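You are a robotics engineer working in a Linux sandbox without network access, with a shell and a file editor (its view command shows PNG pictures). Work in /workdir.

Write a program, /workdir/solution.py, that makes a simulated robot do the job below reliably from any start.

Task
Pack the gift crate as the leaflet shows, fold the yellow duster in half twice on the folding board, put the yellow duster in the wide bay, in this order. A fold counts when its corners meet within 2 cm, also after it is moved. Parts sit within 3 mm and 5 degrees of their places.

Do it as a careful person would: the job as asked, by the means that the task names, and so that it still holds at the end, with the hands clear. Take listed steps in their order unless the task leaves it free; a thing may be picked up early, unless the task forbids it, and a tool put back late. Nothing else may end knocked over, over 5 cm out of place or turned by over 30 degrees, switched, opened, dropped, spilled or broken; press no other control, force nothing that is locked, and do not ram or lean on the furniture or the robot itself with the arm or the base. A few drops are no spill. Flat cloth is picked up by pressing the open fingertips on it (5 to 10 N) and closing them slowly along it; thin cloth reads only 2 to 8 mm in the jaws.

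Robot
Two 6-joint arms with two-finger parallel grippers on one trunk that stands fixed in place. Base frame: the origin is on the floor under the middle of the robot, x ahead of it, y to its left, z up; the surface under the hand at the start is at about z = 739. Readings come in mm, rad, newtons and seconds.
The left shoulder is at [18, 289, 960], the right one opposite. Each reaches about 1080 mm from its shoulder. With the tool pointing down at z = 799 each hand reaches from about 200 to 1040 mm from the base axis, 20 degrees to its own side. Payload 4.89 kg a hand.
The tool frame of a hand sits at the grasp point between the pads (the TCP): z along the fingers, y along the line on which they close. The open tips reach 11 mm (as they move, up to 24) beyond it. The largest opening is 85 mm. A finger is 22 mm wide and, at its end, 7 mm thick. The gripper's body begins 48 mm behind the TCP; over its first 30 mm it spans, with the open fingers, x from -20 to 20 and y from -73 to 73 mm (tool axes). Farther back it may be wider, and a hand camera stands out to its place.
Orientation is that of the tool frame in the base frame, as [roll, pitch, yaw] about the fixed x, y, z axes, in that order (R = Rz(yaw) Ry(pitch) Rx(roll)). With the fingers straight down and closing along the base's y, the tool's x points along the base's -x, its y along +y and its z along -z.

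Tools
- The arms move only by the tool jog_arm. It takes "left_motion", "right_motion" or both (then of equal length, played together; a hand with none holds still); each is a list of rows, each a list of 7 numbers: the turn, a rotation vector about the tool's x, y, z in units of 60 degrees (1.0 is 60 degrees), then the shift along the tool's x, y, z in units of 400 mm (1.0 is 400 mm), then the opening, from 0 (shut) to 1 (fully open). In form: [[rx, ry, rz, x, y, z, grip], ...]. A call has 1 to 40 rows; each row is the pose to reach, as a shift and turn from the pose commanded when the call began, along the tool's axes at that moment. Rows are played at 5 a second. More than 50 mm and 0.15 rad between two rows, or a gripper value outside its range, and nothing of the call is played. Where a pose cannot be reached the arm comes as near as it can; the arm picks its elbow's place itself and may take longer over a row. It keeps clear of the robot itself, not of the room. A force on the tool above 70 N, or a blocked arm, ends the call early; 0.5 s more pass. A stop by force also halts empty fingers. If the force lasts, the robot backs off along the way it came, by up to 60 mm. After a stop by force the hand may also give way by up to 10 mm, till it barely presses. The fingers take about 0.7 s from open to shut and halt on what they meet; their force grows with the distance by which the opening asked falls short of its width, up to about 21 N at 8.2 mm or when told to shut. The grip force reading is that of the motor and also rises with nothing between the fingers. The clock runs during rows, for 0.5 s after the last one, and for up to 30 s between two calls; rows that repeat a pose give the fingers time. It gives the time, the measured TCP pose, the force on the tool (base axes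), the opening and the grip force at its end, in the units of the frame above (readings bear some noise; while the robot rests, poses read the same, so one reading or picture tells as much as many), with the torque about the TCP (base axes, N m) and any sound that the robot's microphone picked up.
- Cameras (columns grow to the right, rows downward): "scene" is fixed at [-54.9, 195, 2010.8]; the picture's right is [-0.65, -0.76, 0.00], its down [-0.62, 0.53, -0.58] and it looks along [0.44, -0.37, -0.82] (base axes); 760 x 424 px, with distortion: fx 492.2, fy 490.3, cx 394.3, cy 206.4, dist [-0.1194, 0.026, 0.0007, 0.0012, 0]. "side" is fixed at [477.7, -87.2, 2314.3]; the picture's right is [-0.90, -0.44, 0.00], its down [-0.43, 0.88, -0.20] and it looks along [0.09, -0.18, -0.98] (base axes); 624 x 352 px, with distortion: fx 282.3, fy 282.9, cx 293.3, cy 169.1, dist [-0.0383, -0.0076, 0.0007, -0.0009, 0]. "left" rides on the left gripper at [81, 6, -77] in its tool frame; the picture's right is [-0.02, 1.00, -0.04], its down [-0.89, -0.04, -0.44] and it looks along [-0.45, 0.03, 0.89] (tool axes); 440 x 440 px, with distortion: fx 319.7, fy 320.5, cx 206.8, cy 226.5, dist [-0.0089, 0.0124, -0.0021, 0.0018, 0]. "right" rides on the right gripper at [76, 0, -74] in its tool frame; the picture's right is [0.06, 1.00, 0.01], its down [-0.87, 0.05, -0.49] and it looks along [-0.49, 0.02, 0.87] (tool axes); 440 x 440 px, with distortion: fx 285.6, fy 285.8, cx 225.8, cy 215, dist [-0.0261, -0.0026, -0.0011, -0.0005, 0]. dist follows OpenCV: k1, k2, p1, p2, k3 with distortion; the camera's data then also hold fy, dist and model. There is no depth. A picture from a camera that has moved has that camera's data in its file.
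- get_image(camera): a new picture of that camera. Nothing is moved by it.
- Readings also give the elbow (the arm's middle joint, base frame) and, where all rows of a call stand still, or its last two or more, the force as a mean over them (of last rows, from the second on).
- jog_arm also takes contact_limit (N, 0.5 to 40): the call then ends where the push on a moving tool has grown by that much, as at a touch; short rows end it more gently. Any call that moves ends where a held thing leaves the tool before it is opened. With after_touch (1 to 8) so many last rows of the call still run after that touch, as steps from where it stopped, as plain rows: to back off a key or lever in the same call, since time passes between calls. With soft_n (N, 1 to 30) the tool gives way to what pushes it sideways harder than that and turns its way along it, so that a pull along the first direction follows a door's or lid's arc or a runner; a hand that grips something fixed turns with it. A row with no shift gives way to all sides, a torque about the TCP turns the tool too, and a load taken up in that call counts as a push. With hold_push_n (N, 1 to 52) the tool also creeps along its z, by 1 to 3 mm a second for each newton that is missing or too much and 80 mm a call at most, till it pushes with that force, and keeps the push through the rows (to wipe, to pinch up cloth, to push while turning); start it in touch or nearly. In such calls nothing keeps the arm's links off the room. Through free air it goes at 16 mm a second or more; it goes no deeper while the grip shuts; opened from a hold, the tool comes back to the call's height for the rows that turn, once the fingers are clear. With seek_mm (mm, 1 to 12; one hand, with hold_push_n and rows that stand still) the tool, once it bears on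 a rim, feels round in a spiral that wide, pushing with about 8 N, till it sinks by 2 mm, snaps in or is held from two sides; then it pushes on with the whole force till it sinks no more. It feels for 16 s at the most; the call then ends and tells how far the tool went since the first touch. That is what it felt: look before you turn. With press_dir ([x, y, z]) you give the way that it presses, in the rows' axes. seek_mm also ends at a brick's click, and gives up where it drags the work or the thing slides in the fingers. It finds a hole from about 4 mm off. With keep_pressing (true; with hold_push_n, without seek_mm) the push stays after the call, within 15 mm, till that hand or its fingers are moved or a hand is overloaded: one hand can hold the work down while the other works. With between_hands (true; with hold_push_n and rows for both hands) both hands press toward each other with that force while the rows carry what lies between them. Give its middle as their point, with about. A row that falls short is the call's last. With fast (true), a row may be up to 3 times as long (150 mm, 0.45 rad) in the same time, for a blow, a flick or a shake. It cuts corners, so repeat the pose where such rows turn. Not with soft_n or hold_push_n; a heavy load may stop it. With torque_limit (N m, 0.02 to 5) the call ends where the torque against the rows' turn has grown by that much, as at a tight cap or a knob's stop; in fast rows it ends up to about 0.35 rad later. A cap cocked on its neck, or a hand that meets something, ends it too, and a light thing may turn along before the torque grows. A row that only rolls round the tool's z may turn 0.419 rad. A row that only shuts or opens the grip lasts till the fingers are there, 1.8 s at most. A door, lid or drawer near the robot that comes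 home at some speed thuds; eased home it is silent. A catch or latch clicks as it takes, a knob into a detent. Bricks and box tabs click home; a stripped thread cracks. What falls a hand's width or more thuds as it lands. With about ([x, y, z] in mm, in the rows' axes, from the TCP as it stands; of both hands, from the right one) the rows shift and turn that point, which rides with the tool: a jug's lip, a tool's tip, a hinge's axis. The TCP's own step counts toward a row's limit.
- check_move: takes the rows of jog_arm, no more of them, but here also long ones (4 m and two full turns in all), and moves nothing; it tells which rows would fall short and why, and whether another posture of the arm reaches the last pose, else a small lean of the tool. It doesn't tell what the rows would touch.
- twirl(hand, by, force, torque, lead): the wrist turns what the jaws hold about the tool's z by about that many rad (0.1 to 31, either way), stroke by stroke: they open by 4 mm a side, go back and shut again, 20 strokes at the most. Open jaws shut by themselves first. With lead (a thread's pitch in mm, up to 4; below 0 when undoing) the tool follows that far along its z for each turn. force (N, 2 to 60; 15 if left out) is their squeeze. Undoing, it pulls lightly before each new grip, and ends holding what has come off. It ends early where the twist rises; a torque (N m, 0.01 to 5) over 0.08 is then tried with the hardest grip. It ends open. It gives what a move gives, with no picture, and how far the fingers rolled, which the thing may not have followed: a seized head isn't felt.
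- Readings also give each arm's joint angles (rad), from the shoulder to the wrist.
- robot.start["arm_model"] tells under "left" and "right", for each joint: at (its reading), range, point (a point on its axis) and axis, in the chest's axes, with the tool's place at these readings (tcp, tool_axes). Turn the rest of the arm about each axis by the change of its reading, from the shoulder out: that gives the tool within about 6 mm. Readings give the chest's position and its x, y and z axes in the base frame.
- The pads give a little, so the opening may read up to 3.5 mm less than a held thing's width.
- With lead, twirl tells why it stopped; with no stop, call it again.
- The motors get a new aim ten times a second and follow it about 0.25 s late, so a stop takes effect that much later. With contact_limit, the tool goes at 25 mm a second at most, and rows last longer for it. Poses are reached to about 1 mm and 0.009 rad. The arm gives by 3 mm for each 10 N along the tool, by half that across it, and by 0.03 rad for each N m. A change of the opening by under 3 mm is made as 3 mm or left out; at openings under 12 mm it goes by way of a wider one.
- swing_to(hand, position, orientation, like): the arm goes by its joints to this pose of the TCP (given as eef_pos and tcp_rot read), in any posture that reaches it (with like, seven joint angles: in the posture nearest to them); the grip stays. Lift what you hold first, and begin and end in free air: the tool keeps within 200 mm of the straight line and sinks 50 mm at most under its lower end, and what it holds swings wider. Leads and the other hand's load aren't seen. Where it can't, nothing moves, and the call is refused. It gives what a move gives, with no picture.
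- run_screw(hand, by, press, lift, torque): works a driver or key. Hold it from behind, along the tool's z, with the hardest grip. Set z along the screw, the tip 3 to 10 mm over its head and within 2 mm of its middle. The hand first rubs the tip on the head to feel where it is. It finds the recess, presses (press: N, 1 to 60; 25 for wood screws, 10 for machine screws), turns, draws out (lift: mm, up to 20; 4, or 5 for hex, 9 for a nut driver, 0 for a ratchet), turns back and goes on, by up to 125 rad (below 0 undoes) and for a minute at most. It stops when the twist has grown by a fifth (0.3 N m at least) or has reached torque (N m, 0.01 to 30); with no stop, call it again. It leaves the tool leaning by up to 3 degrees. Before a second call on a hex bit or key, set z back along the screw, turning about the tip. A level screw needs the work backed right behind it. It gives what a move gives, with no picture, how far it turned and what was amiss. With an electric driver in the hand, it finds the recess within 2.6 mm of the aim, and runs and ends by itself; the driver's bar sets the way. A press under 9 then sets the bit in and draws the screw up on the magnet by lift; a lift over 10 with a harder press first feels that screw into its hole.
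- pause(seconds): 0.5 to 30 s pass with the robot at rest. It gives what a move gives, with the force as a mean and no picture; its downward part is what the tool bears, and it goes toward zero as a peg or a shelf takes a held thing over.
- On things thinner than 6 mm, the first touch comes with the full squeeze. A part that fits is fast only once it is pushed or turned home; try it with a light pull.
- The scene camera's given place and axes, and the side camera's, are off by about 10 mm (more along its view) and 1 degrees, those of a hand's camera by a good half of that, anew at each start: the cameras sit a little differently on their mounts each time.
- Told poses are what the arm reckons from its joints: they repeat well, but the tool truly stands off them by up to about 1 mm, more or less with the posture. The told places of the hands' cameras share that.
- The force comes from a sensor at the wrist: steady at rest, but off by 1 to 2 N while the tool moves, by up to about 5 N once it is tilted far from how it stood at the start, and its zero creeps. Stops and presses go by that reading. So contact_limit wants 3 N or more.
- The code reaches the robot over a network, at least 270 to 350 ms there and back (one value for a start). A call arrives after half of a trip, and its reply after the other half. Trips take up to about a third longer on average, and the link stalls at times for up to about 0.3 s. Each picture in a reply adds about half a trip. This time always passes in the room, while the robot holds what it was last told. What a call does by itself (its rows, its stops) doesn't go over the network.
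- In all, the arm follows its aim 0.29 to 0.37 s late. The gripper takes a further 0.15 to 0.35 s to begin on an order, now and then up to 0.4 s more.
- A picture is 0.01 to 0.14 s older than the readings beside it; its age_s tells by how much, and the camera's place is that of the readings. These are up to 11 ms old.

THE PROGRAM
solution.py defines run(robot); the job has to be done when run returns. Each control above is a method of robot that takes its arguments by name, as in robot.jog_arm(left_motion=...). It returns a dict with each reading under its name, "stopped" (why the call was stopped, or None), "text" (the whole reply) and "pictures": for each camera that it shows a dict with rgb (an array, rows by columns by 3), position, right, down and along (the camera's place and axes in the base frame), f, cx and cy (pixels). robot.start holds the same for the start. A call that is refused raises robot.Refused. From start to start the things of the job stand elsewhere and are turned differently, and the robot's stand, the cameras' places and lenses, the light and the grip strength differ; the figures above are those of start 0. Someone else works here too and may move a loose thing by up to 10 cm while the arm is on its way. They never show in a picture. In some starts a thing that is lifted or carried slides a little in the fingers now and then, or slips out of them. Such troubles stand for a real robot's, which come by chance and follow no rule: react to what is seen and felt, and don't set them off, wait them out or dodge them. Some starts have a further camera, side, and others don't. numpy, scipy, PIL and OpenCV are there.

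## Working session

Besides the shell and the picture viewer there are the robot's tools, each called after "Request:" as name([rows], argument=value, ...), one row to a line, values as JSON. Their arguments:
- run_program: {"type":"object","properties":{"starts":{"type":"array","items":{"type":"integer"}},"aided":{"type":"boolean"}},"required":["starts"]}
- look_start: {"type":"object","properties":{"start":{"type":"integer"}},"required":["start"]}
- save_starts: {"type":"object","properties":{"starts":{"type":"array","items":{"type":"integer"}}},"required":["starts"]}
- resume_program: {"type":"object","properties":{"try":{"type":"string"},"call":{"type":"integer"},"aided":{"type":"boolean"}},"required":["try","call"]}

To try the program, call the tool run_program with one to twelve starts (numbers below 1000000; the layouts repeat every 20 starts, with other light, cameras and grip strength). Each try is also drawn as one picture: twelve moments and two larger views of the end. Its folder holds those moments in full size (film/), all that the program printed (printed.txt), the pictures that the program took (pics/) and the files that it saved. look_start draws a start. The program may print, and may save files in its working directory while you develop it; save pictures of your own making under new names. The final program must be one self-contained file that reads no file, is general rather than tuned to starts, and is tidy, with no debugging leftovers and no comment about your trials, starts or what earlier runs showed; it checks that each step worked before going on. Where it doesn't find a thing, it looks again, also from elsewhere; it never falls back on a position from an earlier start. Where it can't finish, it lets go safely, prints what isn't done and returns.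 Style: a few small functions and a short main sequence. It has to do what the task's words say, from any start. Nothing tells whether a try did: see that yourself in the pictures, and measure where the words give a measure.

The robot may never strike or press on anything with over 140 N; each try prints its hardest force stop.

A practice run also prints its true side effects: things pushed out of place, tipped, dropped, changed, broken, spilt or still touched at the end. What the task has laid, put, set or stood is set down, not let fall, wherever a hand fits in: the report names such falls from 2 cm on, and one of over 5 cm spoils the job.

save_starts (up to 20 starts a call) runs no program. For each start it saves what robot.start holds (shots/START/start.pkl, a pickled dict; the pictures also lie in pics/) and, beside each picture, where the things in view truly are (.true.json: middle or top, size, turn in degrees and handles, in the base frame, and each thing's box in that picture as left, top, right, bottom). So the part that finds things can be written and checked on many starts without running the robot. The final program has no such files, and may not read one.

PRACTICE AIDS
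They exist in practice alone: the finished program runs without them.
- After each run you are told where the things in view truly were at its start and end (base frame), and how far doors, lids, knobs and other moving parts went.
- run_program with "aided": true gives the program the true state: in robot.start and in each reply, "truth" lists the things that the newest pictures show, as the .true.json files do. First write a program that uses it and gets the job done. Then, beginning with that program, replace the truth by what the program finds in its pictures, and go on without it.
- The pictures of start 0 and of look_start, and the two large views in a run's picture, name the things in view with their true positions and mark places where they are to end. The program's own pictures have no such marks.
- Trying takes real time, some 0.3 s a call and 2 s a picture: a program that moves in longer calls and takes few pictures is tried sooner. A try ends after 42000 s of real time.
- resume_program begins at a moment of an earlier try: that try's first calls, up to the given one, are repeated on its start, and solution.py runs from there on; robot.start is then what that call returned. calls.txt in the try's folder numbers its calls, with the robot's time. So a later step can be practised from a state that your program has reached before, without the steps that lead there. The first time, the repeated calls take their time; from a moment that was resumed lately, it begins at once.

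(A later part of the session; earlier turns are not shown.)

```bash
cd /workdir && cat src/a_core.py
```

```text
"""Pack the gift crate by its leaflet, fold the yellow duster twice and lay it in the wide bay.

Lengths are in mm and angles in rad, in the robot's base frame unless a name says otherwise.
"""
import itertools

import cv2
import numpy as np
from scipy import ndimage
from scipy.optimize import least_squares
from scipy.spatial.distance import cdist
from scipy.spatial.transform import Rotation

UP = np.array([0.0, 0.0, 1.0])
DEG = np.pi / 180
FULL_OPENING = 85.0
SLOW, BRISK = 45.0, 80.0  # mm a row


class Failed(Exception):
    """A step could not be done."""


# ---------------------------------------------------------------- geometry

def unit(v):
    return v / np.maximum(np.linalg.norm(v, axis=-1, keepdims=True), 1e-9)


def wrap(angle, period=2 * np.pi):
    return (angle + period / 2) % period - period / 2


def heading(angle):
    return np.array([np.cos(angle), np.sin(angle), 0.0])


def bearing(v):
    return np.arctan2(v[1], v[0])


def turn(vector):
    return cv2.Rodrigues(np.asarray(vector, float))[0]


def turn_vector(matrix):
    return Rotation.from_matrix(matrix).as_rotvec()


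class Pose:
    """A frame: calling it takes points from its own axes into its parent's."""

    def __init__(self, p, R=None):
        self.p = np.array(p, float)
        self.R = np.eye(3) if R is None else R

    def __call__(self, points):
        return np.asarray(points, float) @ self.R.T + self.p

    def __matmul__(self, other):
        return Pose(self(other.p), self.R @ other.R)

    def __add__(self, shift):
        return Pose(self.p + shift, self.R)

    def local(self, points):
        return (np.asarray(points, float) - self.p) @ self.R

    def inverse(self):
        return Pose(-self.p @ self.R, self.R.T)

    @property
    def yaw(self):
        return bearing(self.R[:, 0])


def level(p, yaw=0.0):
    """An upright frame."""
    return Pose(p, turn(UP * yaw))


def tool(p, yaw=0.0, pitch=0.0):
    """Fingers down with the camera behind them as seen along yaw; pitch tips them forward."""
    return Pose(p, turn(UP * yaw) @ turn([0, -pitch, 0]) @ np.diag([-1.0, 1.0, -1.0]))


def tip_reach(opening):
    """How far the fingertips stand beyond the TCP."""
    return np.interp(opening, [0, 17, 34, 51, 68, 85], [23.8, 23.8, 22.7, 20.4, 16.4, 10.5])


def lattice(xs, ys, zs):
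    return np.array(list(itertools.product(xs, ys, zs)), float)


def sheet(xs, ys, z=0.0):
    """A level grid of points, indexed by x and then y."""
    return np.stack(np.meshgrid(xs, ys, [z], indexing="ij"), -1)[:, :, 0].astype(float)


def beads(corners):
    """Points at most 35 mm apart along a polyline."""
    return np.concatenate([np.linspace(a, b, 2 + int(np.linalg.norm(b - a) / 35)) for a, b in zip(corners, corners[1:])])


def finger_blocks(opening):
    """The corners of convex blocks that make up the two fingers, in tool axes."""
    inner, tip = opening / 2, tip_reach(opening)
    levels = [(11, inner, inner + 7, tip), (11, inner, inner + 10, tip - 20), (11, inner, inner + 14, tip - 37),
              (19, inner, inner + 30, tip - 45), (20, 0, max(inner + 30, 62), -80)]
    return [np.vstack([lattice([-x, 0, x], [side * y0, side * y1], [z]) for x, y0, y1, z in pair])
            for side in (1, -1) for pair in zip(levels, levels[1:])]


PALM = lattice([-32, 32], [-40, 40], [-80, -66])
CAMERA_AND_PLUG = np.vstack([lattice([60, 85, 112], [-25, 0, 25], [-105, -68]), lattice([-58], [-20, 20], [-72])])


def hand_points(opening):
    """Points all over the outside of the hand, in tool axes."""
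    blocks = finger_blocks(opening)
    return np.vstack(blocks + [(block[:6] + block[6:]) / 2 for block in blocks] + [PALM, CAMERA_AND_PLUG])


def beyond(a, b):
    """The signed distance from a corner, given those from its two faces."""
    return np.hypot(np.maximum(a, 0), np.maximum(b, 0)) + np.minimum(np.maximum(a, b), 0)


class Box:
    """An obstacle between two corners, given in a frame; its upright edges may be rounded."""

    def __init__(self, frame, low, high, radius=0.0):
        self.frame, self.low, self.high, self.radius = frame, np.array(low, float), np.array(high, float), radius

    def distance(self, points):
        q = self.frame.local(points)
        x, y, z = np.moveaxis(np.maximum(self.low - q, q - self.high), -1, 0)
        return beyond(beyond(x + self.radius, y + self.radius) - self.radius, z)

    def corners(self):
        return self.frame(lattice(*zip(self.low, self.high)))

    def hides(self, points, eye):
        q = self.frame.local(points)
        ray = self.frame.local(eye) - q + 1e-9
        a, b = (self.low + 0.3 - q) / ray, (self.high - 0.3 - q) / ray
        return np.maximum(np.minimum(a, b).max(-1), 0) < np.minimum(np.maximum(a, b).min(-1), 1)


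# ---------------------------------------------------------------- cameras

class Picture:
    """A picture and its camera. The owner's mount_error corrects the camera's told place."""

    def __init__(self, data, owner=None):
        self.rgb = np.ascontiguousarray(data["rgb"], np.uint8)
        u, _, vt = np.linalg.svd(np.array([data["right"], data["down"], data["along"]], float).T)
        self.told = Pose(data["position"], u @ vt)
        self.owner = owner
        self.focal = np.array([data["f"], data.get("fy", data["f"])], float)
        self.centre = np.array([data["cx"], data["cy"]], float)
        self.dist = np.array(data.get("dist", np.zeros(5)), float)
        self.tone = np.log(cv2.GaussianBlur(self.rgb.astype(np.float32), (0, 0), 0.6) + 12)
        self.clear = np.pad(np.ones(np.subtract(self.rgb.shape[:2], 6), np.float32), 3)
        for block in finger_blocks(owner.width + 4) + [PALM] + owner.load if owner else []:
            self.hide(owner.pose(block), margin=9)

    @property
    def pose(self):
        return self.told @ self.owner.mount_error if self.owner else self.told

    def pixels(self, points):
        q = self.pose.local(points)
        depth = np.maximum(q[..., 2], 1e-3)
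        x, y = np.clip(q[..., 0] / depth, -1.4, 1.4), np.clip(q[..., 1] / depth, -1.4, 1.4)
        k1, k2, p1, p2, k3 = self.dist
        r = x * x + y * y
        gain = 1 + r * (k1 + r * (k2 + r * k3))
        bent = [x * gain + 2 * p1 * x * y + p2 * (r + 2 * x * x),
                y * gain + 2 * p2 * x * y + p1 * (r + 2 * y * y)]
        return np.stack(bent, -1) * self.focal + self.centre

    def hide(self, corners, margin=3):
        """Leave out the part of the picture that a convex body covers."""
        hull = cv2.convexHull(self.pixels(corners).round().astype(np.int32))
        cv2.fillConvexPoly(self.clear, hull, 0)
        cv2.polylines(self.clear, [hull], True, 0, 2 * margin)

    def sights(self, pixels):
        """Lines of sight through pixels, in the camera's axes."""
        bent = (np.asarray(pixels, float).reshape(-1, 1, 2) - self.centre) / self.focal
        flat = cv2.undistortPoints(bent, np.eye(3), self.dist).reshape(-1, 2)
        return unit(np.column_stack([flat, np.ones(len(flat))]))

    def on_level(self, pixels, z):
        pose = self.pose
        rays = self.sights(pixels) @ pose.R.T
        return pose.p + rays * (z - pose.p[2]) / np.minimum(rays[:, 2:], -1e-3)

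    def at(self, pixels):
        """Log colours at a grid of pixels, and which of them are in clear view."""
        pixels = pixels.astype(np.float32)
        return (cv2.remap(self.tone, pixels, None, cv2.INTER_LINEAR, borderMode=cv2.BORDER_REPLICATE),
                cv2.remap(self.clear, pixels, None, cv2.INTER_NEAREST) > 0)

    def sample(self, points):
        return self.at(self.pixels(points))


# ---------------------------------------------------------------- arms

class Arm:
    UPPER, FORE, SIDESTEP, WRIST, HAND = 426.0, 392.0, 134.0, 100.0, 242.0

    def __init__(self, robot, name):
        self.robot, self.name = robot, name
        self.side = 1 if name == "left" else -1
        start = robot.start
        self.base = np.add(start["chest position"], start["arm_model"][name]["point"][0])
        self.rest = tool(self.base + [300, self.side * 60, 100])
        self.read(start)
        self.opening = min(self.width, FULL_OPENING)
        self.mount_error = Pose(np.zeros(3))
        self.grey = np.zeros(3)
        self.load = []  # convex blocks of what it holds, in tool axes
        self.picture = Picture(start["pictures"][name], self)
        self.mount = self.pose.inverse() @ self.picture.told

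    def read(self, reply):
        key = self.name + "_"
        self.pose = Pose(reply[key + "eef_pos"], Rotation.from_euler("xyz", reply[key + "tcp_rot"]).as_matrix())
        self.width = reply[key + "width"]
        self.force = np.array(reply[key + "wrist_force"], float)
        self.torque = 1000 * np.array(reply[key + "torque"], float)
        self.reply = reply

    def look(self):
        self.picture = Picture(self.robot.get_image(camera=self.name)["pictures"][self.name], self)
        return self.picture

    def posture(self, pose):
        """For a tool pose: the corners of the arm from the elbow on, its stretch and the hand's roll."""
        wrist = pose([0, 0, -self.HAND])
        out = wrist - self.base
        swing = bearing(out) + self.side * np.arcsin(min(1.0, self.SIDESTEP / np.hypot(*out[:2])))
        left = heading(swing + np.pi / 2)
        ahead = unit(np.cross(pose.R[:, 2], left))
        knuckle = wrist - self.WRIST * ahead
        end = knuckle + self.side * self.SIDESTEP * left
        stretch = np.linalg.norm(end - self.base)
        along = (stretch ** 2 + self.UPPER ** 2 - self.FORE ** 2) / (2 * stretch)
        line = (end - self.base) / stretch
        elbow = self.base + along * line + np.sqrt(max(self.UPPER ** 2 - along ** 2, 0)) * np.cross(line, left)
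        roll = np.arctan2(-ahead @ pose.R[:, 1], -ahead @ pose.R[:, 0])
        corners = [elbow, end, end + self.side * 15 * left, knuckle, knuckle - 15 * ahead, wrist,
                   pose([0, 0, -self.HAND - 15]), pose([0, 0, -115])]
        return np.array(corners), stretch, roll

    def reaches(self, pose, slack=0):
        _, stretch, roll = self.posture(pose)
        return 160 < stretch < 800 + 8 * slack and abs(roll) < 2.92 + 0.08 * slack

    def spheres(self, pose):
        """Centres of spheres of 45 mm radius that cover the arm from the elbow to the gripper's body."""
        return beads(self.posture(pose)[0])

    def shoulder(self, pose):
        """Points along the middle of the shoulder and the upper arm, which stands out to the inner side."""
        elbow, end, outside = self.posture(pose)[0][:3]
        inward = 138 * unit(end - outside)
        return beads([self.base - 160 * UP, self.base, self.base + inward, elbow + inward])

    def coordinates(self, pose):
        """Place, lean and yaw, with the yaw counted the way the wrist can roll."""
        axis = np.cross(-UP, pose.R[:, 2])
        lean = unit(axis) * np.arctan2(np.linalg.norm(axis), -pose.R[2, 2])
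        yaw = bearing(-(turn(-lean) @ pose.R)[:, 0])
        near = bearing(pose.p - self.base) + self.posture(pose)[2]
        return np.r_[pose.p, lean[:2], near + wrap(yaw - near)]

    def steps(self, start, goal, step):
        """How many rows the way takes, at so many mm a row."""
        way = self.coordinates(goal) - self.coordinates(start)
        swing = 0.13 if step <= SLOW else 0.3
        return max(1, int(np.ceil(max(np.linalg.norm(way[:3]) / step, np.linalg.norm(way[3:]) / swing))))

    def line(self, start, goal, count):
        way = np.linspace(self.coordinates(start), self.coordinates(goal), count + 1)[1:]
        return [Pose(c[:3], turn([c[3], c[4], 0]) @ tool(c[:3], c[5]).R) for c in way]

    def rows(self, poses, openings):
        steps = [self.pose.inverse() @ pose for pose in poses]
        return [[*map(float, turn_vector(s.R) / (60 * DEG)), *map(float, s.p / 400), float(w / FULL_OPENING)]
                for s, w in zip(steps, openings)]

    def can_follow(self, poses):
        """Whether the arm keeps clear of the rest of the robot on this way."""
        rows = self.rows(poses, [self.opening] * len(poses))
        return "fall short" not in self.robot.check_move(**{self.name + "_motion": rows[-40:]})["text"]

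    def play(self, poses, opening=None, **options):
        return play({self: poses}, opening, **options)

    def move(self, *goals, **options):
        return move({self: goals}, **options)

    def viewpoint(self, target, distance, yaw, slant):
        """The tool pose that shows the target clear of the fingers, seen at a slant from the vertical."""
        sight = self.mount.R @ unit(np.array([0, -0.18, 1]))
        pose = tool(target, yaw, slant - np.arctan2(-sight[0], sight[2]))
        return pose + -pose.R @ (self.mount.p + distance * sight)


def play(paths, opening=None, **options):
    """Run one arm or both through their poses. Returns why they stopped early, or None."""
    total, done = len(next(iter(paths.values()))), 0
    openings = {arm: np.broadcast_to(arm.opening if opening is None else opening, total) for arm in paths}
    while done < total:
        end = done + 1
        while end < min(total, done + 40) and all(np.trace(arm.pose.R.T @ paths[arm][end].R) > -0.6 for arm in paths):
            end += 1
        rows = {arm.name + "_motion": arm.rows(paths[arm][done:end], openings[arm][done:end]) for arm in paths}
        reply = next(iter(paths)).robot.jog_arm(**rows, **options)
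        for arm, poses in paths.items():
            arm.read(reply)
            arm.opening = openings[arm][end - 1]
        if reply["stopped"]:
            return reply["stopped"]
        if any(np.linalg.norm(arm.pose.p - poses[end - 1].p) > 12 for arm, poses in paths.items()):
            return "the arm fell short"
        done = end
    return None


def move(goals, opening=None, step=SLOW, **options):
    """Move one arm or both, in step, along straight lines through their goals."""
    paths = {arm: [arm.pose] for arm in goals}
    for stage in zip(*goals.values()):
        count = max(arm.steps(paths[arm][-1], goal, step) for arm, goal in zip(goals, stage))
        for arm, goal in zip(goals, stage):
            paths[arm] += arm.line(paths[arm][-1], goal, count)
    if step > SLOW:
        options["fast"] = True
    return play({arm: poses[1:] for arm, poses in paths.items()}, opening, **options)
```

```bash
cd /workdir && cat src/g_clothsee.py src/h_cloth.py; cat ex29.py; cat debug.py; cat csum.sh mk.sh
```

```text
# ---------------------------------------------------------------- seeing the duster

DUSTER = 262.0  # about the length of its sides
FIRM_HALF = BOARD_HALF - 13  # a fingertip chatters on the board's very edge


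def toward(degrees):
    return heading(degrees * DEG)[:2]


def table_front(picture, table):
    """The x of the table's front edge: the first line on the way out from the board."""
    xs = np.arange(-175, -250, -0.5)
    tone, clear = picture.sample(table(sheet(xs, np.arange(-150, 200))))
    step = np.median(np.abs(np.gradient(cv2.blur(tone, (15, 1)), axis=0)).sum(-1) * clear, axis=1)
    first = (step > 0.3 * step.max()).argmax()
    return xs[first + step[first:first + 8].argmax()]


def yellowness(picture, points):
    """At a grid of points: 1 where the picture shows the duster's colour, -1 where another, 0 where it has no view."""
    tone, clear = picture.sample(points)
    red, blue = np.moveaxis(chroma(cv2.GaussianBlur(tone, (0, 0), 1) - picture.owner.grey), -1, 0)
    return np.where((red > 0.02) & (blue < -0.25), 1, -1) * clear


class Cloth:
    """The duster's outline from above, in table axes, with the tightest box round it and its corners."""

    def __init__(self, picture, table, hidden=()):
        points = sheet(np.arange(-280, 280), np.arange(-260, 340), BOARD_TOP + 3)
        yellow = yellowness(picture, table(points)) > 0
        for box in hidden:
            yellow &= ~box.hides(table(points), picture.pose.p)
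        labels, count = ndimage.label(ndimage.binary_opening(yellow, iterations=2))
        on_board = np.abs(points[..., :2]).max(-1) < BOARD_HALF
        sizes = ndimage.sum(on_board, labels, np.arange(1, count + 1))
        if not count or sizes.max() < 3000:
            raise Failed("the duster is not to be seen on the folding board")
        self.mask = ndimage.binary_fill_holes(labels == 1 + sizes.argmax())
        self.points, self.depth = points[..., :2], ndimage.distance_transform_edt(self.mask)
        self.area, self.centre = self.mask.sum(), self.points[self.mask].mean(0)
        trace = max(cv2.findContours(np.uint8(self.mask), cv2.RETR_EXTERNAL, cv2.CHAIN_APPROX_NONE)[0], key=len)
        self.outline = ndimage.gaussian_filter1d(self.points[trace[:, 0, 1], trace[:, 0, 0]], 2, axis=0, mode="wrap")
        middle, size, angle = cv2.minAreaRect(np.float32(self.outline))
        self.middle, self.yaw = np.array(middle), 10 + wrap(angle - 10, 90)
        self.size = np.roll(size, round((angle - self.yaw) / 90))
        self.fill = self.area / self.size.prod()
        self.corners = np.array([self.tip(self.yaw + angle) for angle in (45, 135, 225, 315)])
        self.sides = np.linalg.norm(self.corners - np.roll(self.corners, -1, 0), axis=1)
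        self.bulge = self.area / max(cv2.contourArea(np.float32(self.corners)), 1)

    def tip(self, direction):
        """The point that juts out most that way."""
        jut = self.outline - (np.roll(self.outline, 20, 0) + np.roll(self.outline, -20, 0)) / 2
        return self.outline[((self.outline + 1.5 * jut) @ toward(direction)).argmax()]

    def along_edge(self, corner, distance, direction):
        """Of the outline's points at this distance from a corner, the one that lies farthest that way."""
        miss = np.abs(np.linalg.norm(self.outline - corner, axis=1) - distance)
        return self.outline[(self.outline @ toward(direction) - 20 * miss).argmax()]

    def extent(self, place, direction):
        """How far the outline lies out that way, on the line through the place."""
        aside = np.abs((self.outline - place) @ toward(direction + 90))
        return (self.outline[aside < aside.min() + 5] @ toward(direction)).max()

    def far_corner(self, side):
        """Where the far edge meets the left one (side 1) or the right one (-1), were the corner not curled."""
        corner = self.corners[0 if side > 0 else 3]
        return np.array([self.extent(corner - [0, 15 * side], 0), side * self.extent(corner - [15, 0], 90 * side)])

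    def drift(self, picture, table, side):
        """How far along x a new picture shows the far edge to have shifted on that side."""
        edge = [[self.extent([0, y], 0), y, BOARD_TOP + 2] for y in self.far_corner(side)[1] - side * np.arange(20, 110)]
        shifts = np.arange(-30, 31)
        seen = yellowness(picture, table(sheet(shifts, [0]) + edge))
        return shifts[np.cumsum(seen[:, seen.all(0)][:, :30].sum(1) - 0.1 * np.sign(shifts)).argmax()]

    def foothold(self, target, yaw=0, bite=0, margin=9):
        """The place nearest to the target where both fingertips stand well on the cloth and on the board."""
        firm = (self.depth >= margin) & (np.abs(self.points).max(-1) < FIRM_HALF)
        finger = np.round(toward(yaw + 90) * bite / 2).astype(int)
        places = self.points[firm & np.roll(firm, finger, (0, 1)) & np.roll(firm, -finger, (0, 1))]
        return places[np.linalg.norm(places - target, axis=1).argmin()]

    def midline(self, direction):
        """The ends of the line that halves the cloth and runs about that way."""
        middles = (self.corners + np.roll(self.corners, -1, 0)) / 2
        first = (unit(middles - np.roll(middles, 2, 0)) @ toward(direction)).argmax()
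        return middles[first], middles[first - 2]


# ---------------------------------------------------------------- handling cloth

def see_duster(bench, place=(0, 0)):
    bench.park(bench.right)
    bench.left.move(bench.left.pose, opening=FULL_OPENING)
    return Cloth(bench.view(bench.left, [*place, 0], 400, 0, 0), bench.table, [bench.crate.bulk()])


def over_board(bench, place, height=0, yaw=0):
    """An upright frame this high over the folding board; the place and the yaw, in degrees, are in table axes."""
    return bench.table @ level([*place, BOARD_TOP + height], yaw * DEG)


def fingertips(pitch):
    """The tool's pose with its shut fingertips standing on the origin, tipped forward by so many degrees."""
    pose = tool([0, 0, 0], 0, pitch * DEG)
    return pose + -pose.R @ [np.clip(pitch / 2, -8, 8), 0, tip_reach(0)]


def steady_pitch(bench, places):
    """An upright hand chatters when it presses close to its own shoulder, so there it leans away from it."""
    farthest = np.linalg.norm(np.array(places) - bench.table.local(bench.left.base)[:2], axis=1).max()
    return np.interp(farthest, [680, 870], [-33, 0])


def tip_load(arm):
    """The upward force on the fingertips, and by how much the one on the tool's +y side bears more than the other."""
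    torque = arm.torque - np.cross(arm.pose.R[:, 2] * tip_reach(arm.opening), arm.force)
    return np.array([arm.force[2], torque @ np.cross(arm.pose.R[:, 1], UP) / (arm.opening / 2 + 4)])


def press(grips, push):
    """Set the fingertips down and load them evenly, to about this many newtons a hand."""
    move({arm: [pose + 8 * UP] * 4 for arm, pose in grips.items()}, step=20)
    free = {arm: tip_load(arm) for arm in grips}
    goals = {arm: pose + UP * (tip_reach(arm.opening) - tip_reach(0) + 1 - 0.25 * push) for arm, pose in grips.items()}
    for _ in range(8):
        move({arm: [pose] * 4 for arm, pose in goals.items()}, step=5)
        lack = {arm: ([push, 0] + free[arm] - tip_load(arm)) * [1, arm.opening > 20] for arm in grips}
        if all((np.abs(v) < [1.5 + 0.12 * push, 1 + 0.15 * push]).all() for v in lack.values()):
            break
        for arm, (force, lean) in lack.items():
            tip = arm.pose([0, 0, tip_reach(arm.opening)])
            roll = turn(np.cross(arm.pose.R[:, 1], UP) * np.clip(-0.022 * lean / push, -0.03, 0.03))
            goals[arm] = Pose(tip, roll) @ (arm.pose + -tip) + -UP * np.clip(0.33 * force, -4, 5)
    note("  load", _, *[(tip_load(arm) - free[arm]).round() for arm in grips])


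def insist(goals, opening=None, step=12):
    """A move that goes on when a fold of the cloth drops off the fingers."""
    for _ in range(3):
        stopped = move(goals, opening, step)
        if not stopped or "left the tool" not in stopped:
            return


def approach(bench, arm, pose, opening):
    way = bench.route(arm, arm.pose, pose, 115 if bench.parked(arm) else 30)
    if way is None or arm.move(*way, opening=opening, step=BRISK + 0.01):
        raise Failed(f"the {arm.name} hand does not get to the duster")


def within_reach(arm, pose):
    """The pose, leant about its fingertips toward the arm's shoulder or away from it, as far as is needed."""
    tip = pose([0, 0, tip_reach(0)])
    axis = unit(np.cross(tip - arm.base, UP)) * np.sign(np.linalg.norm(tip - arm.base) - 600)
    for angle in np.arange(0, 56) * DEG:
        leant = Pose(tip, turn(axis * angle)) @ (pose + -tip)
        if arm.reaches(leant) and arm.posture(leant)[1] > 200:
            return leant
    raise Failed(f"the work lies out of the {arm.name} hand's reach")


# ---------------------------------------------------------------- spreading the duster

def slide(bench, stages, opening, push):
    """Press the left fingertips on the cloth and slide it through stages of place and yaw."""
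    arm, hand = bench.left, fingertips(steady_pitch(bench, [place for place, _ in stages]))
    start, *way = (over_board(bench, place, 0, yaw) @ hand for place, yaw in stages)
    approach(bench, arm, start + 38 * UP, opening)
    press({arm: start}, push)
    sunk = arm.pose.p - start.p
    for pose in way:
        insist({arm: [pose + sunk]})
    insist({arm: [arm.pose + 40 * UP]}, step=20)
    return see_duster(bench, np.multiply(stages[-1][0], [0.45, 0.35]) - [25, 0])


def pull(bench, cloth, place, *way, twist=0):
    """Draw the cloth along a way by a place on its edge; press further in if it does not follow."""
    yaws = np.linspace(-twist / 2, twist / 2, 1 + len(way))
    for margin in (12, 20, 28):
        start, before = cloth.foothold(place, margin=margin), cloth
        cloth = slide(bench, list(zip((start, *way), yaws)), 0, 6)
        if np.linalg.norm(cloth.centre - before.centre) > 0.15 * np.linalg.norm(way[-1] - start) - 10:
            break
    return cloth


def draw_out(bench, cloth):
    """Pull the heap by its left side toward the front, so that this edge trails out straight."""
    near_half = cloth.outline[cloth.outline[:, 0] < cloth.centre[0] + 10]
    cloth = pull(bench, cloth, near_half[(near_half @ toward(92)).argmax()], [-FIRM_HALF, 135])
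    return pull(bench, cloth, cloth.along_edge(cloth.tip(135), 70, 60), [-FIRM_HALF, 140])


def quarter_turn(bench, cloth):
    """Bring the left edge round to the far side and pull it straight."""
    cloth = pull(bench, cloth, cloth.along_edge(cloth.tip(135), 175, 70), [100, 120], [135, 60], [125, -70])
    return pull(bench, cloth, cloth.tip(70), [125, 138])


def dangle(bench, cloth, y):
    """Hold the far side and pay the rest out over the table's edge, where it falls open; then draw it back."""
    corner = cloth.tip(50)
    along = unit(cloth.along_edge(corner, 170, -20) - corner)
    yaw = bearing(along) / DEG + 90
    place = cloth.foothold(corner + 132 * along - 48 * toward(yaw), yaw, 88)
    return slide(bench, [(place, yaw), ([0, y], 0), ([-FIRM_HALF, y], -2), ([-60, y], -2), ([45, y], 0)], 80, 14)


def is_flat(cloth):
    return cloth.sides.min() > 0.935 * max(*cloth.sides, DUSTER) and cloth.bulge < 1.09


def spread(bench, cloth, y):
    if cloth.area < 45000:
        cloth = draw_out(bench, cloth)
    for turned in (True, False, True, False, True, True, False):
        cloth = dangle(bench, quarter_turn(bench, cloth) if turned else cloth, np.clip(y, 5, 35))
        note("ROUND", *gaps())
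        if is_flat(cloth):
            break
    return cloth

@guarded
def run(robot):
    b=Bench(robot); take_stock(b); keep(b)
    put_away(b,fold_duster(b)); note('END',*gaps())

# ---- development hooks
import json as _json, sys as _sys
np.set_printoptions(precision=2,suppress=True,linewidth=200)
LOG={'looks':[],'notes':[]}; STATE={}
def note(*a):
    b=STATE.get('bench'); t=max(x.reply['t'] for x in b.arms) if b else 0
    open('notes.txt','a').write(f'{t:.0f} '+' '.join(str(x) for x in a).replace('array','').replace('np.float64','')+'\n')
def _look(self):
    r=self.robot.get_image(camera=self.name); f=_sys._getframe(1); names=[]
    while f and len(names)<6: names.append(f.f_code.co_name); f=f.f_back
    b=STATE.get('bench')
    LOG['looks'].append({'arm':self.name,'width':self.width,'by':names,'tag':STATE.get('tag'),'truth':r.get('truth'),'t':self.reply['t'],
        'err':[self.mount_error.p.tolist(),self.mount_error.R.tolist()],'grey':list(map(float,self.grey)),'mount':[self.mount.p.tolist(),self.mount.R.tolist()],
        'table':[*b.table.p,b.table.yaw] if b and b.table else None})
    _json.dump(LOG,open('log.json','w'))
    self.picture=Picture(r['pictures'][self.name],self); return self.picture
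Arm.look=_look
_init=Bench.__init__
def _i(self,robot): _init(self,robot); STATE['bench']=self
Bench.__init__=_i
_play=play
def play(paths,opening=None,**o):
    s=_play(paths,opening,**o)
    for a,p in paths.items():
        e=a.pose.p-p[-1].p
        if (s and 'changed by' not in s) or (not s and np.linalg.norm(e)>7 and 'hold_push_n' not in o): note('!!',a.name,s,e,_sys._getframe(2).f_code.co_name,_sys._getframe(3).f_code.co_name)
    t=next(iter(paths)).reply['text']
    for l in t.split('\n'):
        if 'sound' in l or 'heard' in l or 'out of reach' in l: note('>>',l.replace('out of reach, approached as far as the arm can','OOR')[:200])
    return s
def true(name):
    for l in LOG['looks'][::-1]:
        T=[t for t in l['truth'] or [] if name in t['name']]
        if T: return T
def quick(robot):
    import pickle
    d=robot.get_image(camera='left')['pictures']['left']; q=pickle.load(open('/workdir/cal/quick.pkl','rb'))[round(d['f'],1),round(d['cx'],1)]
    class Rb:
        start=pickle.load(open(f'/workdir/shots/{q["s"]}/start.pkl','rb'))
        def __getattr__(s,n): return getattr(robot,n)
    b=Bench(Rb()); r=robot.pause(seconds=.5); b.table=level(q['table'][:3],q['table'][3]); STATE['s']=q['s']; STATE['T']=q['T']
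    for a in b.arms: a.read(r); a.opening=min(a.width,85); a.mount_error=Pose(*q['err'][a.name]); a.grey=q['grey'][a.name]
    c=[t for t in q['T'] if 'crate' in t['name']][0]; s=c['size'][0]/176; F=level([*c['centre'][:2],b.table.p[2]],(c['yaw']+90)*DEG)
    class C:
        bulk=lambda _:Box(F,[-158*s,-95*s,0],[158*s,95*s,50*s]); bay=lambda _:F@Pose([-56*s,0,5.5*s])
    b.crate=C(); return b
def keep(b):
    import pickle
    p=b.left.picture
    pickle.dump({'key':(round(p.focal[0],1),round(p.centre[0],1)),'start':{k:(v if k!='pictures' else {n:v[n] for n in('left','right')}) for k,v in b.robot.start.items()},'table':[*b.table.p,b.table.yaw],
      'arms':{a.name:(a.mount_error.p,a.mount_error.R,a.grey) for a in b.arms},'crate':(b.crate.pose.p,b.crate.pose.R,b.crate.scale)},open('state.pkl','wb'))
def again(robot):
    import pickle,glob
    d=robot.get_image(camera='left')['pictures']['left']
    q=next(q for q in (pickle.load(open(f,'rb')) for f in sorted(glob.glob('/workdir/runs/*/state.pkl'))[::-1]) if q['key']==(round(d['f'],1),round(d['cx'],1)))
    class Rb:
        start=q['start']
        def __getattr__(s,n): return getattr(robot,n)
    b=Bench(Rb()); r=robot.pause(seconds=.5); b.table=level(q['table'][:3],q['table'][3])
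    for a in b.arms: a.read(r); a.opening=min(a.width,85)*(a.width>6); a.mount_error=Pose(*q['arms'][a.name][:2]); a.grey=q['arms'][a.name][2]
    b.crate=Crate(); b.crate.pose=Pose(*q['crate'][:2]); b.crate.scale=q['crate'][2]
    for p in b.parts: p.scale=b.crate.scale; p.pose=seat_of(b,p); b.packed.append(p)
    return b
def corners():
    b=STATE['bench']; T=[t for t in max((a.reply for a in b.arms),key=lambda r:r['t']).get('truth') or [] if 'duster' in t['name']] or true('duster')
    return b.table.local(T[0]['own_corners'])
def snap(*arms):
    for a in arms: a.look()
    note('snap',corners().round().astype(int).tolist(),[a.width for a in arms])
def watch():
    b=STATE['bench']
    for a in STATE.get('eye',()): a.look()
def eye(b,target=(-60,-100,30),dist=480,yaw=55,slant=60):
    R=b.right; p=R.viewpoint(b.table(target),dist,b.table.yaw+yaw*DEG,slant*DEG); p=b.aloft(p,110)
    R.move(*b.route(R,R.pose,p,130),opening=85,step=BRISK+.01); STATE['eye']=1
def gaps():
    c=corners(); return [int(np.linalg.norm(c[i]-c[j])) for i,j in((0,1),(2,3),(1,2),(3,0),(0,2),(1,3))],c.round().astype(int).tolist()
def legs(t,arms):
    b=STATE['bench']; c=corners(); out=[]
    for a in arms:
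        p=b.table.local(a.pose([0,0,24])); d=np.linalg.norm(c-p,axis=1); i=sorted(np.argsort(d)[:4//len(arms)]); out+=[a.name[0],{int(k):int(round(d[k])) for k in i},a.width,'F',int(a.force[2])]
    note(t,*out,*([c.round().astype(int).tolist()] if 'hang' in t else []))
_see=see_duster
def see_duster(b,*a):
    c=_see(b,*a); note('  see',true('duster')[0]['lies_open'],c.size.round(),round(c.bulge,3),round(c.yaw),c.sides.round().astype(int)); return c
def _truth():
    b=STATE['bench']; r=max((a.reply for a in b.arms),key=lambda r:r['t']); l=LOG['looks'][-1]
    return (l['truth'] if l['t']>=r['t'] else r.get('truth')) or []
def _near(part,p):
    T=[t for t in _truth() if {'long divider':'long pale','short divider':'short dark'}.get(part.name,part.name) in t['name']]
    return min(T,key=lambda t:np.linalg.norm(t['centre']-p)) if T else None
def _off(part,F):
    h=(part.RIM if isinstance(part,Crate) else part.height)*part.scale/2; t=_near(part,F([0,0,h]))
    if not t: return 'unseen'
    return '(%.1f %.1f %.1f y%.0f t%d)'%(*(F.local(t['centre'])-[0,0,h]),wrap(t['yaw']-F.yaw/DEG,90)*(not isinstance(part,Round)),t['tilt'])
def err(part): return _off(part,part.pose)
def inhand(part,arm,grip): return _off(part,arm.pose@grip.inverse())
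def seat_err(part):
    b=STATE['bench']; t=_near(b.crate,b.crate.pose.p)
    return _off(part,seat_of(b,part)+np.r_[t['centre'][:2]-b.crate.pose.p[:2],0]) if t else 'no crate'
def guarded(f):
    def run(robot):
        try: f(robot)
        except Exception:
            import traceback; note("CRASH",[(f.name,f.lineno) for f in traceback.extract_tb(_sys.exc_info()[2])][1:],repr(_sys.exc_info()[1]))
    return run
def _cf(self,poses):
    rows=self.rows(poses,[self.opening]*len(poses)); t=self.robot.check_move(**{self.name+"_motion":rows[-40:]})["text"]; STATE['cm']=t[:260].replace('\n',' '); return "fall short" not in t
Arm.can_follow=_cf
# sh csum.sh 039 [pattern]
for d in runs/$1*; do echo "== $d rounds $(grep -c ROUND $d/notes.txt)"; grep -v 'left the tool.*insist slide' $d/notes.txt | grep -E "${2:-!!|>>|CRASH|pinched|laid|FOLD|SLID|BAY}" | cut -c1-170; done
# sh mk.sh ex15.py 'A=1;B=2'
(cat src/*.py debug.py $1; echo "$2") > solution.py; python3 -c "import solution"
```

```bash
cd /workdir && cat src/e_bench.py; cat t_e4.py t_lay.py; cat ex25.py
```

```text
# ---------------------------------------------------------------- getting about

CRATE_AREA, RACK_AREA = [30, -285, 25], [104, -509, 35]  # where to look, in table axes
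GOODS_AREA, LEAFLET_AREA = [-90, -530, 35], [300, -440, 95]


class Bench:
    """The two arms, and what is known about the table and the things on it."""

    def __init__(self, robot):
        self.robot = robot
        self.arms = self.left, self.right = Arm(robot, "left"), Arm(robot, "right")
        self.table = self.crate = None
        self.parts, self.packed = kit(), []

    def other(self, arm):
        return self.right if arm is self.left else self.left

    def others(self, part):
        return [thing for thing in (self.crate, *self.parts) if thing is not part and thing.pose]

    def ahead(self, arm, point):
        """The direction from the arm's shoulder to a point, in degrees from the table's x."""
        return (bearing(point - arm.base) - self.table.yaw) / DEG

    def furniture(self):
        """The shelf beside the table, the wall behind it and the room that the leaflet may take."""
        return [Box(self.table, [65, -1500, -700], [600, -688, 1200]),
                Box(self.table, [490, -1500, -700], [900, 1500, 1200]),
                Box(self.table @ Pose([215, -285, 0], turn([0, 0.62, 0])), [0, -260, 0], [200, 260, 345])]

    def room(self, arm, pose):
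        """How far the arm stays from the furniture."""
        spheres, hand = arm.spheres(pose), pose(hand_points(60))
        return min(min(box.distance(spheres).min() - 45, box.distance(hand).min() + 15) for box in self.furniture())

    def aloft(self, pose, height):
        """The pose, raised if need be till all of the hand is this high over the table."""
        return pose + UP * max(0, self.table.p[2] + height - pose(hand_points(0))[:, 2].min())

    def route(self, arm, start, goal, height):
        """Stops on a way over the things on the table that keeps off the furniture, or None."""
        up, over = (within_reach(arm, self.aloft(pose, height)) for pose in (start, goal))
        front = self.table([-130, -330, height + 70])
        round_shoulder = [tool(arm.base + [200, 440, 100], 70 * DEG)] * int(min(start.p[0], goal.p[0]) < arm.base[0])
        for detour in ([], [Pose(front, up.R)], [Pose(front, over.R)], [Pose(front, up.R), Pose(front, over.R)]):
            stops = [start, up, *round_shoulder, *detour, over, goal]
            poses = [pose for a, b in zip(stops, stops[1:]) for pose in arm.line(a, b, arm.steps(a, b, BRISK))]
            least = min(20, self.room(arm, start) - 2)
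            if all(arm.reaches(pose, slack=1) and self.room(arm, pose) > least for pose in poses):
                return poses
        return None

    def travel(self, arm, goal, opening=None, height=115, step=BRISK):
        """Go to a pose in free air; the other arm makes way. Returns why the arm stopped early, or None."""
        poses = self.route(arm, arm.pose, goal, height)
        if poses is None:
            raise Failed(f"the {arm.name} arm has no free way")
        if self.crowded(arm, poses):
            self.park(self.other(arm))
        return arm.move(*poses, opening=opening, step=step + 0.01 * (step > SLOW))

    def crowded(self, arm, poses):
        other = self.other(arm)
        theirs = np.vstack([other.spheres(other.pose), other.pose.p])
        ours = np.vstack([np.vstack([arm.spheres(pose), pose.p]) for pose in poses])
        return np.linalg.norm(ours[:, None] - theirs, axis=-1).min() < 200 and not self.parked(other)

    def parked(self, arm):
        return np.linalg.norm(arm.pose.p - arm.rest.p) < 20

    def park(self, arm):
        if not self.parked(arm):
            arm.move(*(self.route(arm, arm.pose, arm.rest, 130) or [self.aloft(arm.pose, 130)]), step=BRISK + 0.01)

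    def view(self, arm, target, distance, yaw, slant, height=105):
        """A picture of a place given in table axes, from near the direction asked for, or None."""
        for more in (0, 8, 16, 24):
            pose = arm.viewpoint(self.table(target), distance, self.table.yaw + yaw * DEG, (slant + more) * DEG)
            pose = self.aloft(pose, height)
            if arm.reaches(pose) and self.room(arm, pose) > 35 and self.route(arm, arm.pose, pose, height):
                self.travel(arm, pose, None, height)
                return arm.look()
        return None

    def views(self, arm, target, directions):
        pictures = [self.view(arm, target, *direction) for direction in directions]
        return [picture for picture in pictures if picture]


def find_table(bench):
    """Place the table by its folding board, seen from above; look further round if it isn't under the left hand."""
    arm, rough_z = bench.left, 740
    pictures = [arm.picture]
    places = [[550, 300, rough_z], [550, 500, rough_z], [650, 150, rough_z], [450, 350, rough_z]]
    for place in places:
        table, clearness = spot_board(pictures, rough_z)
        poses = [arm.viewpoint(table.p if clearness > 0.3 else place, 420, 0, slant * DEG) for slant in (0, 10, 20, 30)]
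        pose = next(filter(arm.reaches, poses), poses[-1])
        if bench.crowded(arm, [pose]):
            bench.right.move(bench.right.pose + [350 - bench.right.pose.p[0], 0, 0])
        arm.move(pose, step=BRISK)
        pictures.append(arm.look())
        table, clearness = spot_board(pictures[-1:], rough_z)
        if clearness > 0.55:
            bench.table = fit_board(pictures, table)
            return pictures
    raise Failed("the folding board is not to be seen")


def circle_crate(bench, arm):
    """Pictures of the crate's part of the table from all round."""
    ahead = bench.ahead(arm, bench.table(CRATE_AREA))
    return bench.views(arm, CRATE_AREA, [(330, ahead - 100, 10), (300, ahead - 60, 38), (400, ahead - 20, 5),
                                         (330, ahead + 20, 40), (280, ahead + 60, 30), (330, ahead + 100, 10),
                                         (380, 0, 0)])
from t_lay import *
import time
def show(b,arm,y,leans=None):
    h=min(holds_at(b,arm,y,leans),key=Hold.strain); return '%s%2d/%2d/%2d r%3d s%3d'%(arm.name[0],h.lean,h.skew,h.slant,min(h.room(p,72) for p in h.stops()),h.lowest_slant(h.place+[245,0],14,-30))
for b in sorted(B,key=lambda b:b.table([-204,-80,0])[0]):
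    L,R=b.arms; t0=time.time()
    L.rest=tool(b.table([-790,b.table.local(L.base)[1]+400,300]),120*DEG)
    y=best_place(b,{L:100,R:-100},range(-20,71,10))[1]
    (_,y2),arm=min([(best_place(b,{arm:-15},range(-70,91,10)),arm) for arm in b.arms[::-1]],key=lambda p:p[0])
    wall=b.table.local(b.crate.pose(b.crate.scale*b.crate.outer))[:2,1].round()
    print('%2d'%(b.s%20),'%3d'%y,show(b,L,y+100),show(b,R,y-100),'| %3d'%y2,show(b,arm,y2-15),'|',show(b,R,-70,(0,15,25)),wall,round(time.time()-t0))
from dev import *
import pickle
exec(use('a_','b_','c_','d_','e_','f_','g_','h_','i_'))
def note(*a): pass
B=[]
for s,t in sorted(pickle.load(open('cal/tables.pkl','rb')).values(),key=lambda v:v[0]):
    class Rb: start=pickle.load(open(f'shots/{s}/start.pkl','rb'))
    b=Bench(Rb); b.table=level(t[:3],t[3]); b.front=-204.5; b.s=s
    T=[t for f in glob.glob(f'shots/{s}/pics/*.true.json') for t in (lambda j:j if isinstance(j,list) else j.get('things',[]))(json.load(open(f)))]
    c=[t for t in T if 'gift crate' in t['name']][0]; b.T=T
    b.crate=Crate(); b.crate.scale=c['size'][0]/176; b.crate.pose=level([*c['centre'][:2],t[2]],t[3]+wrap((c['yaw']+90)*DEG-t[3],np.pi/2))
    for p in b.parts: p.scale=b.crate.scale; p.pose=seat_of(b,p); b.packed.append(p)
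    B.append(b)

@guarded
def run(robot):
    b=Bench(robot); take_stock(b); keep(b)
    for p in b.parts:
        try: pack(b,p)
        except Failed as e: note('FAILED',e)
    keep(b); note('PACKED'); STATE['eye']=b.arms
    put_away(b,fold_duster(b)); note('END',*gaps())
```

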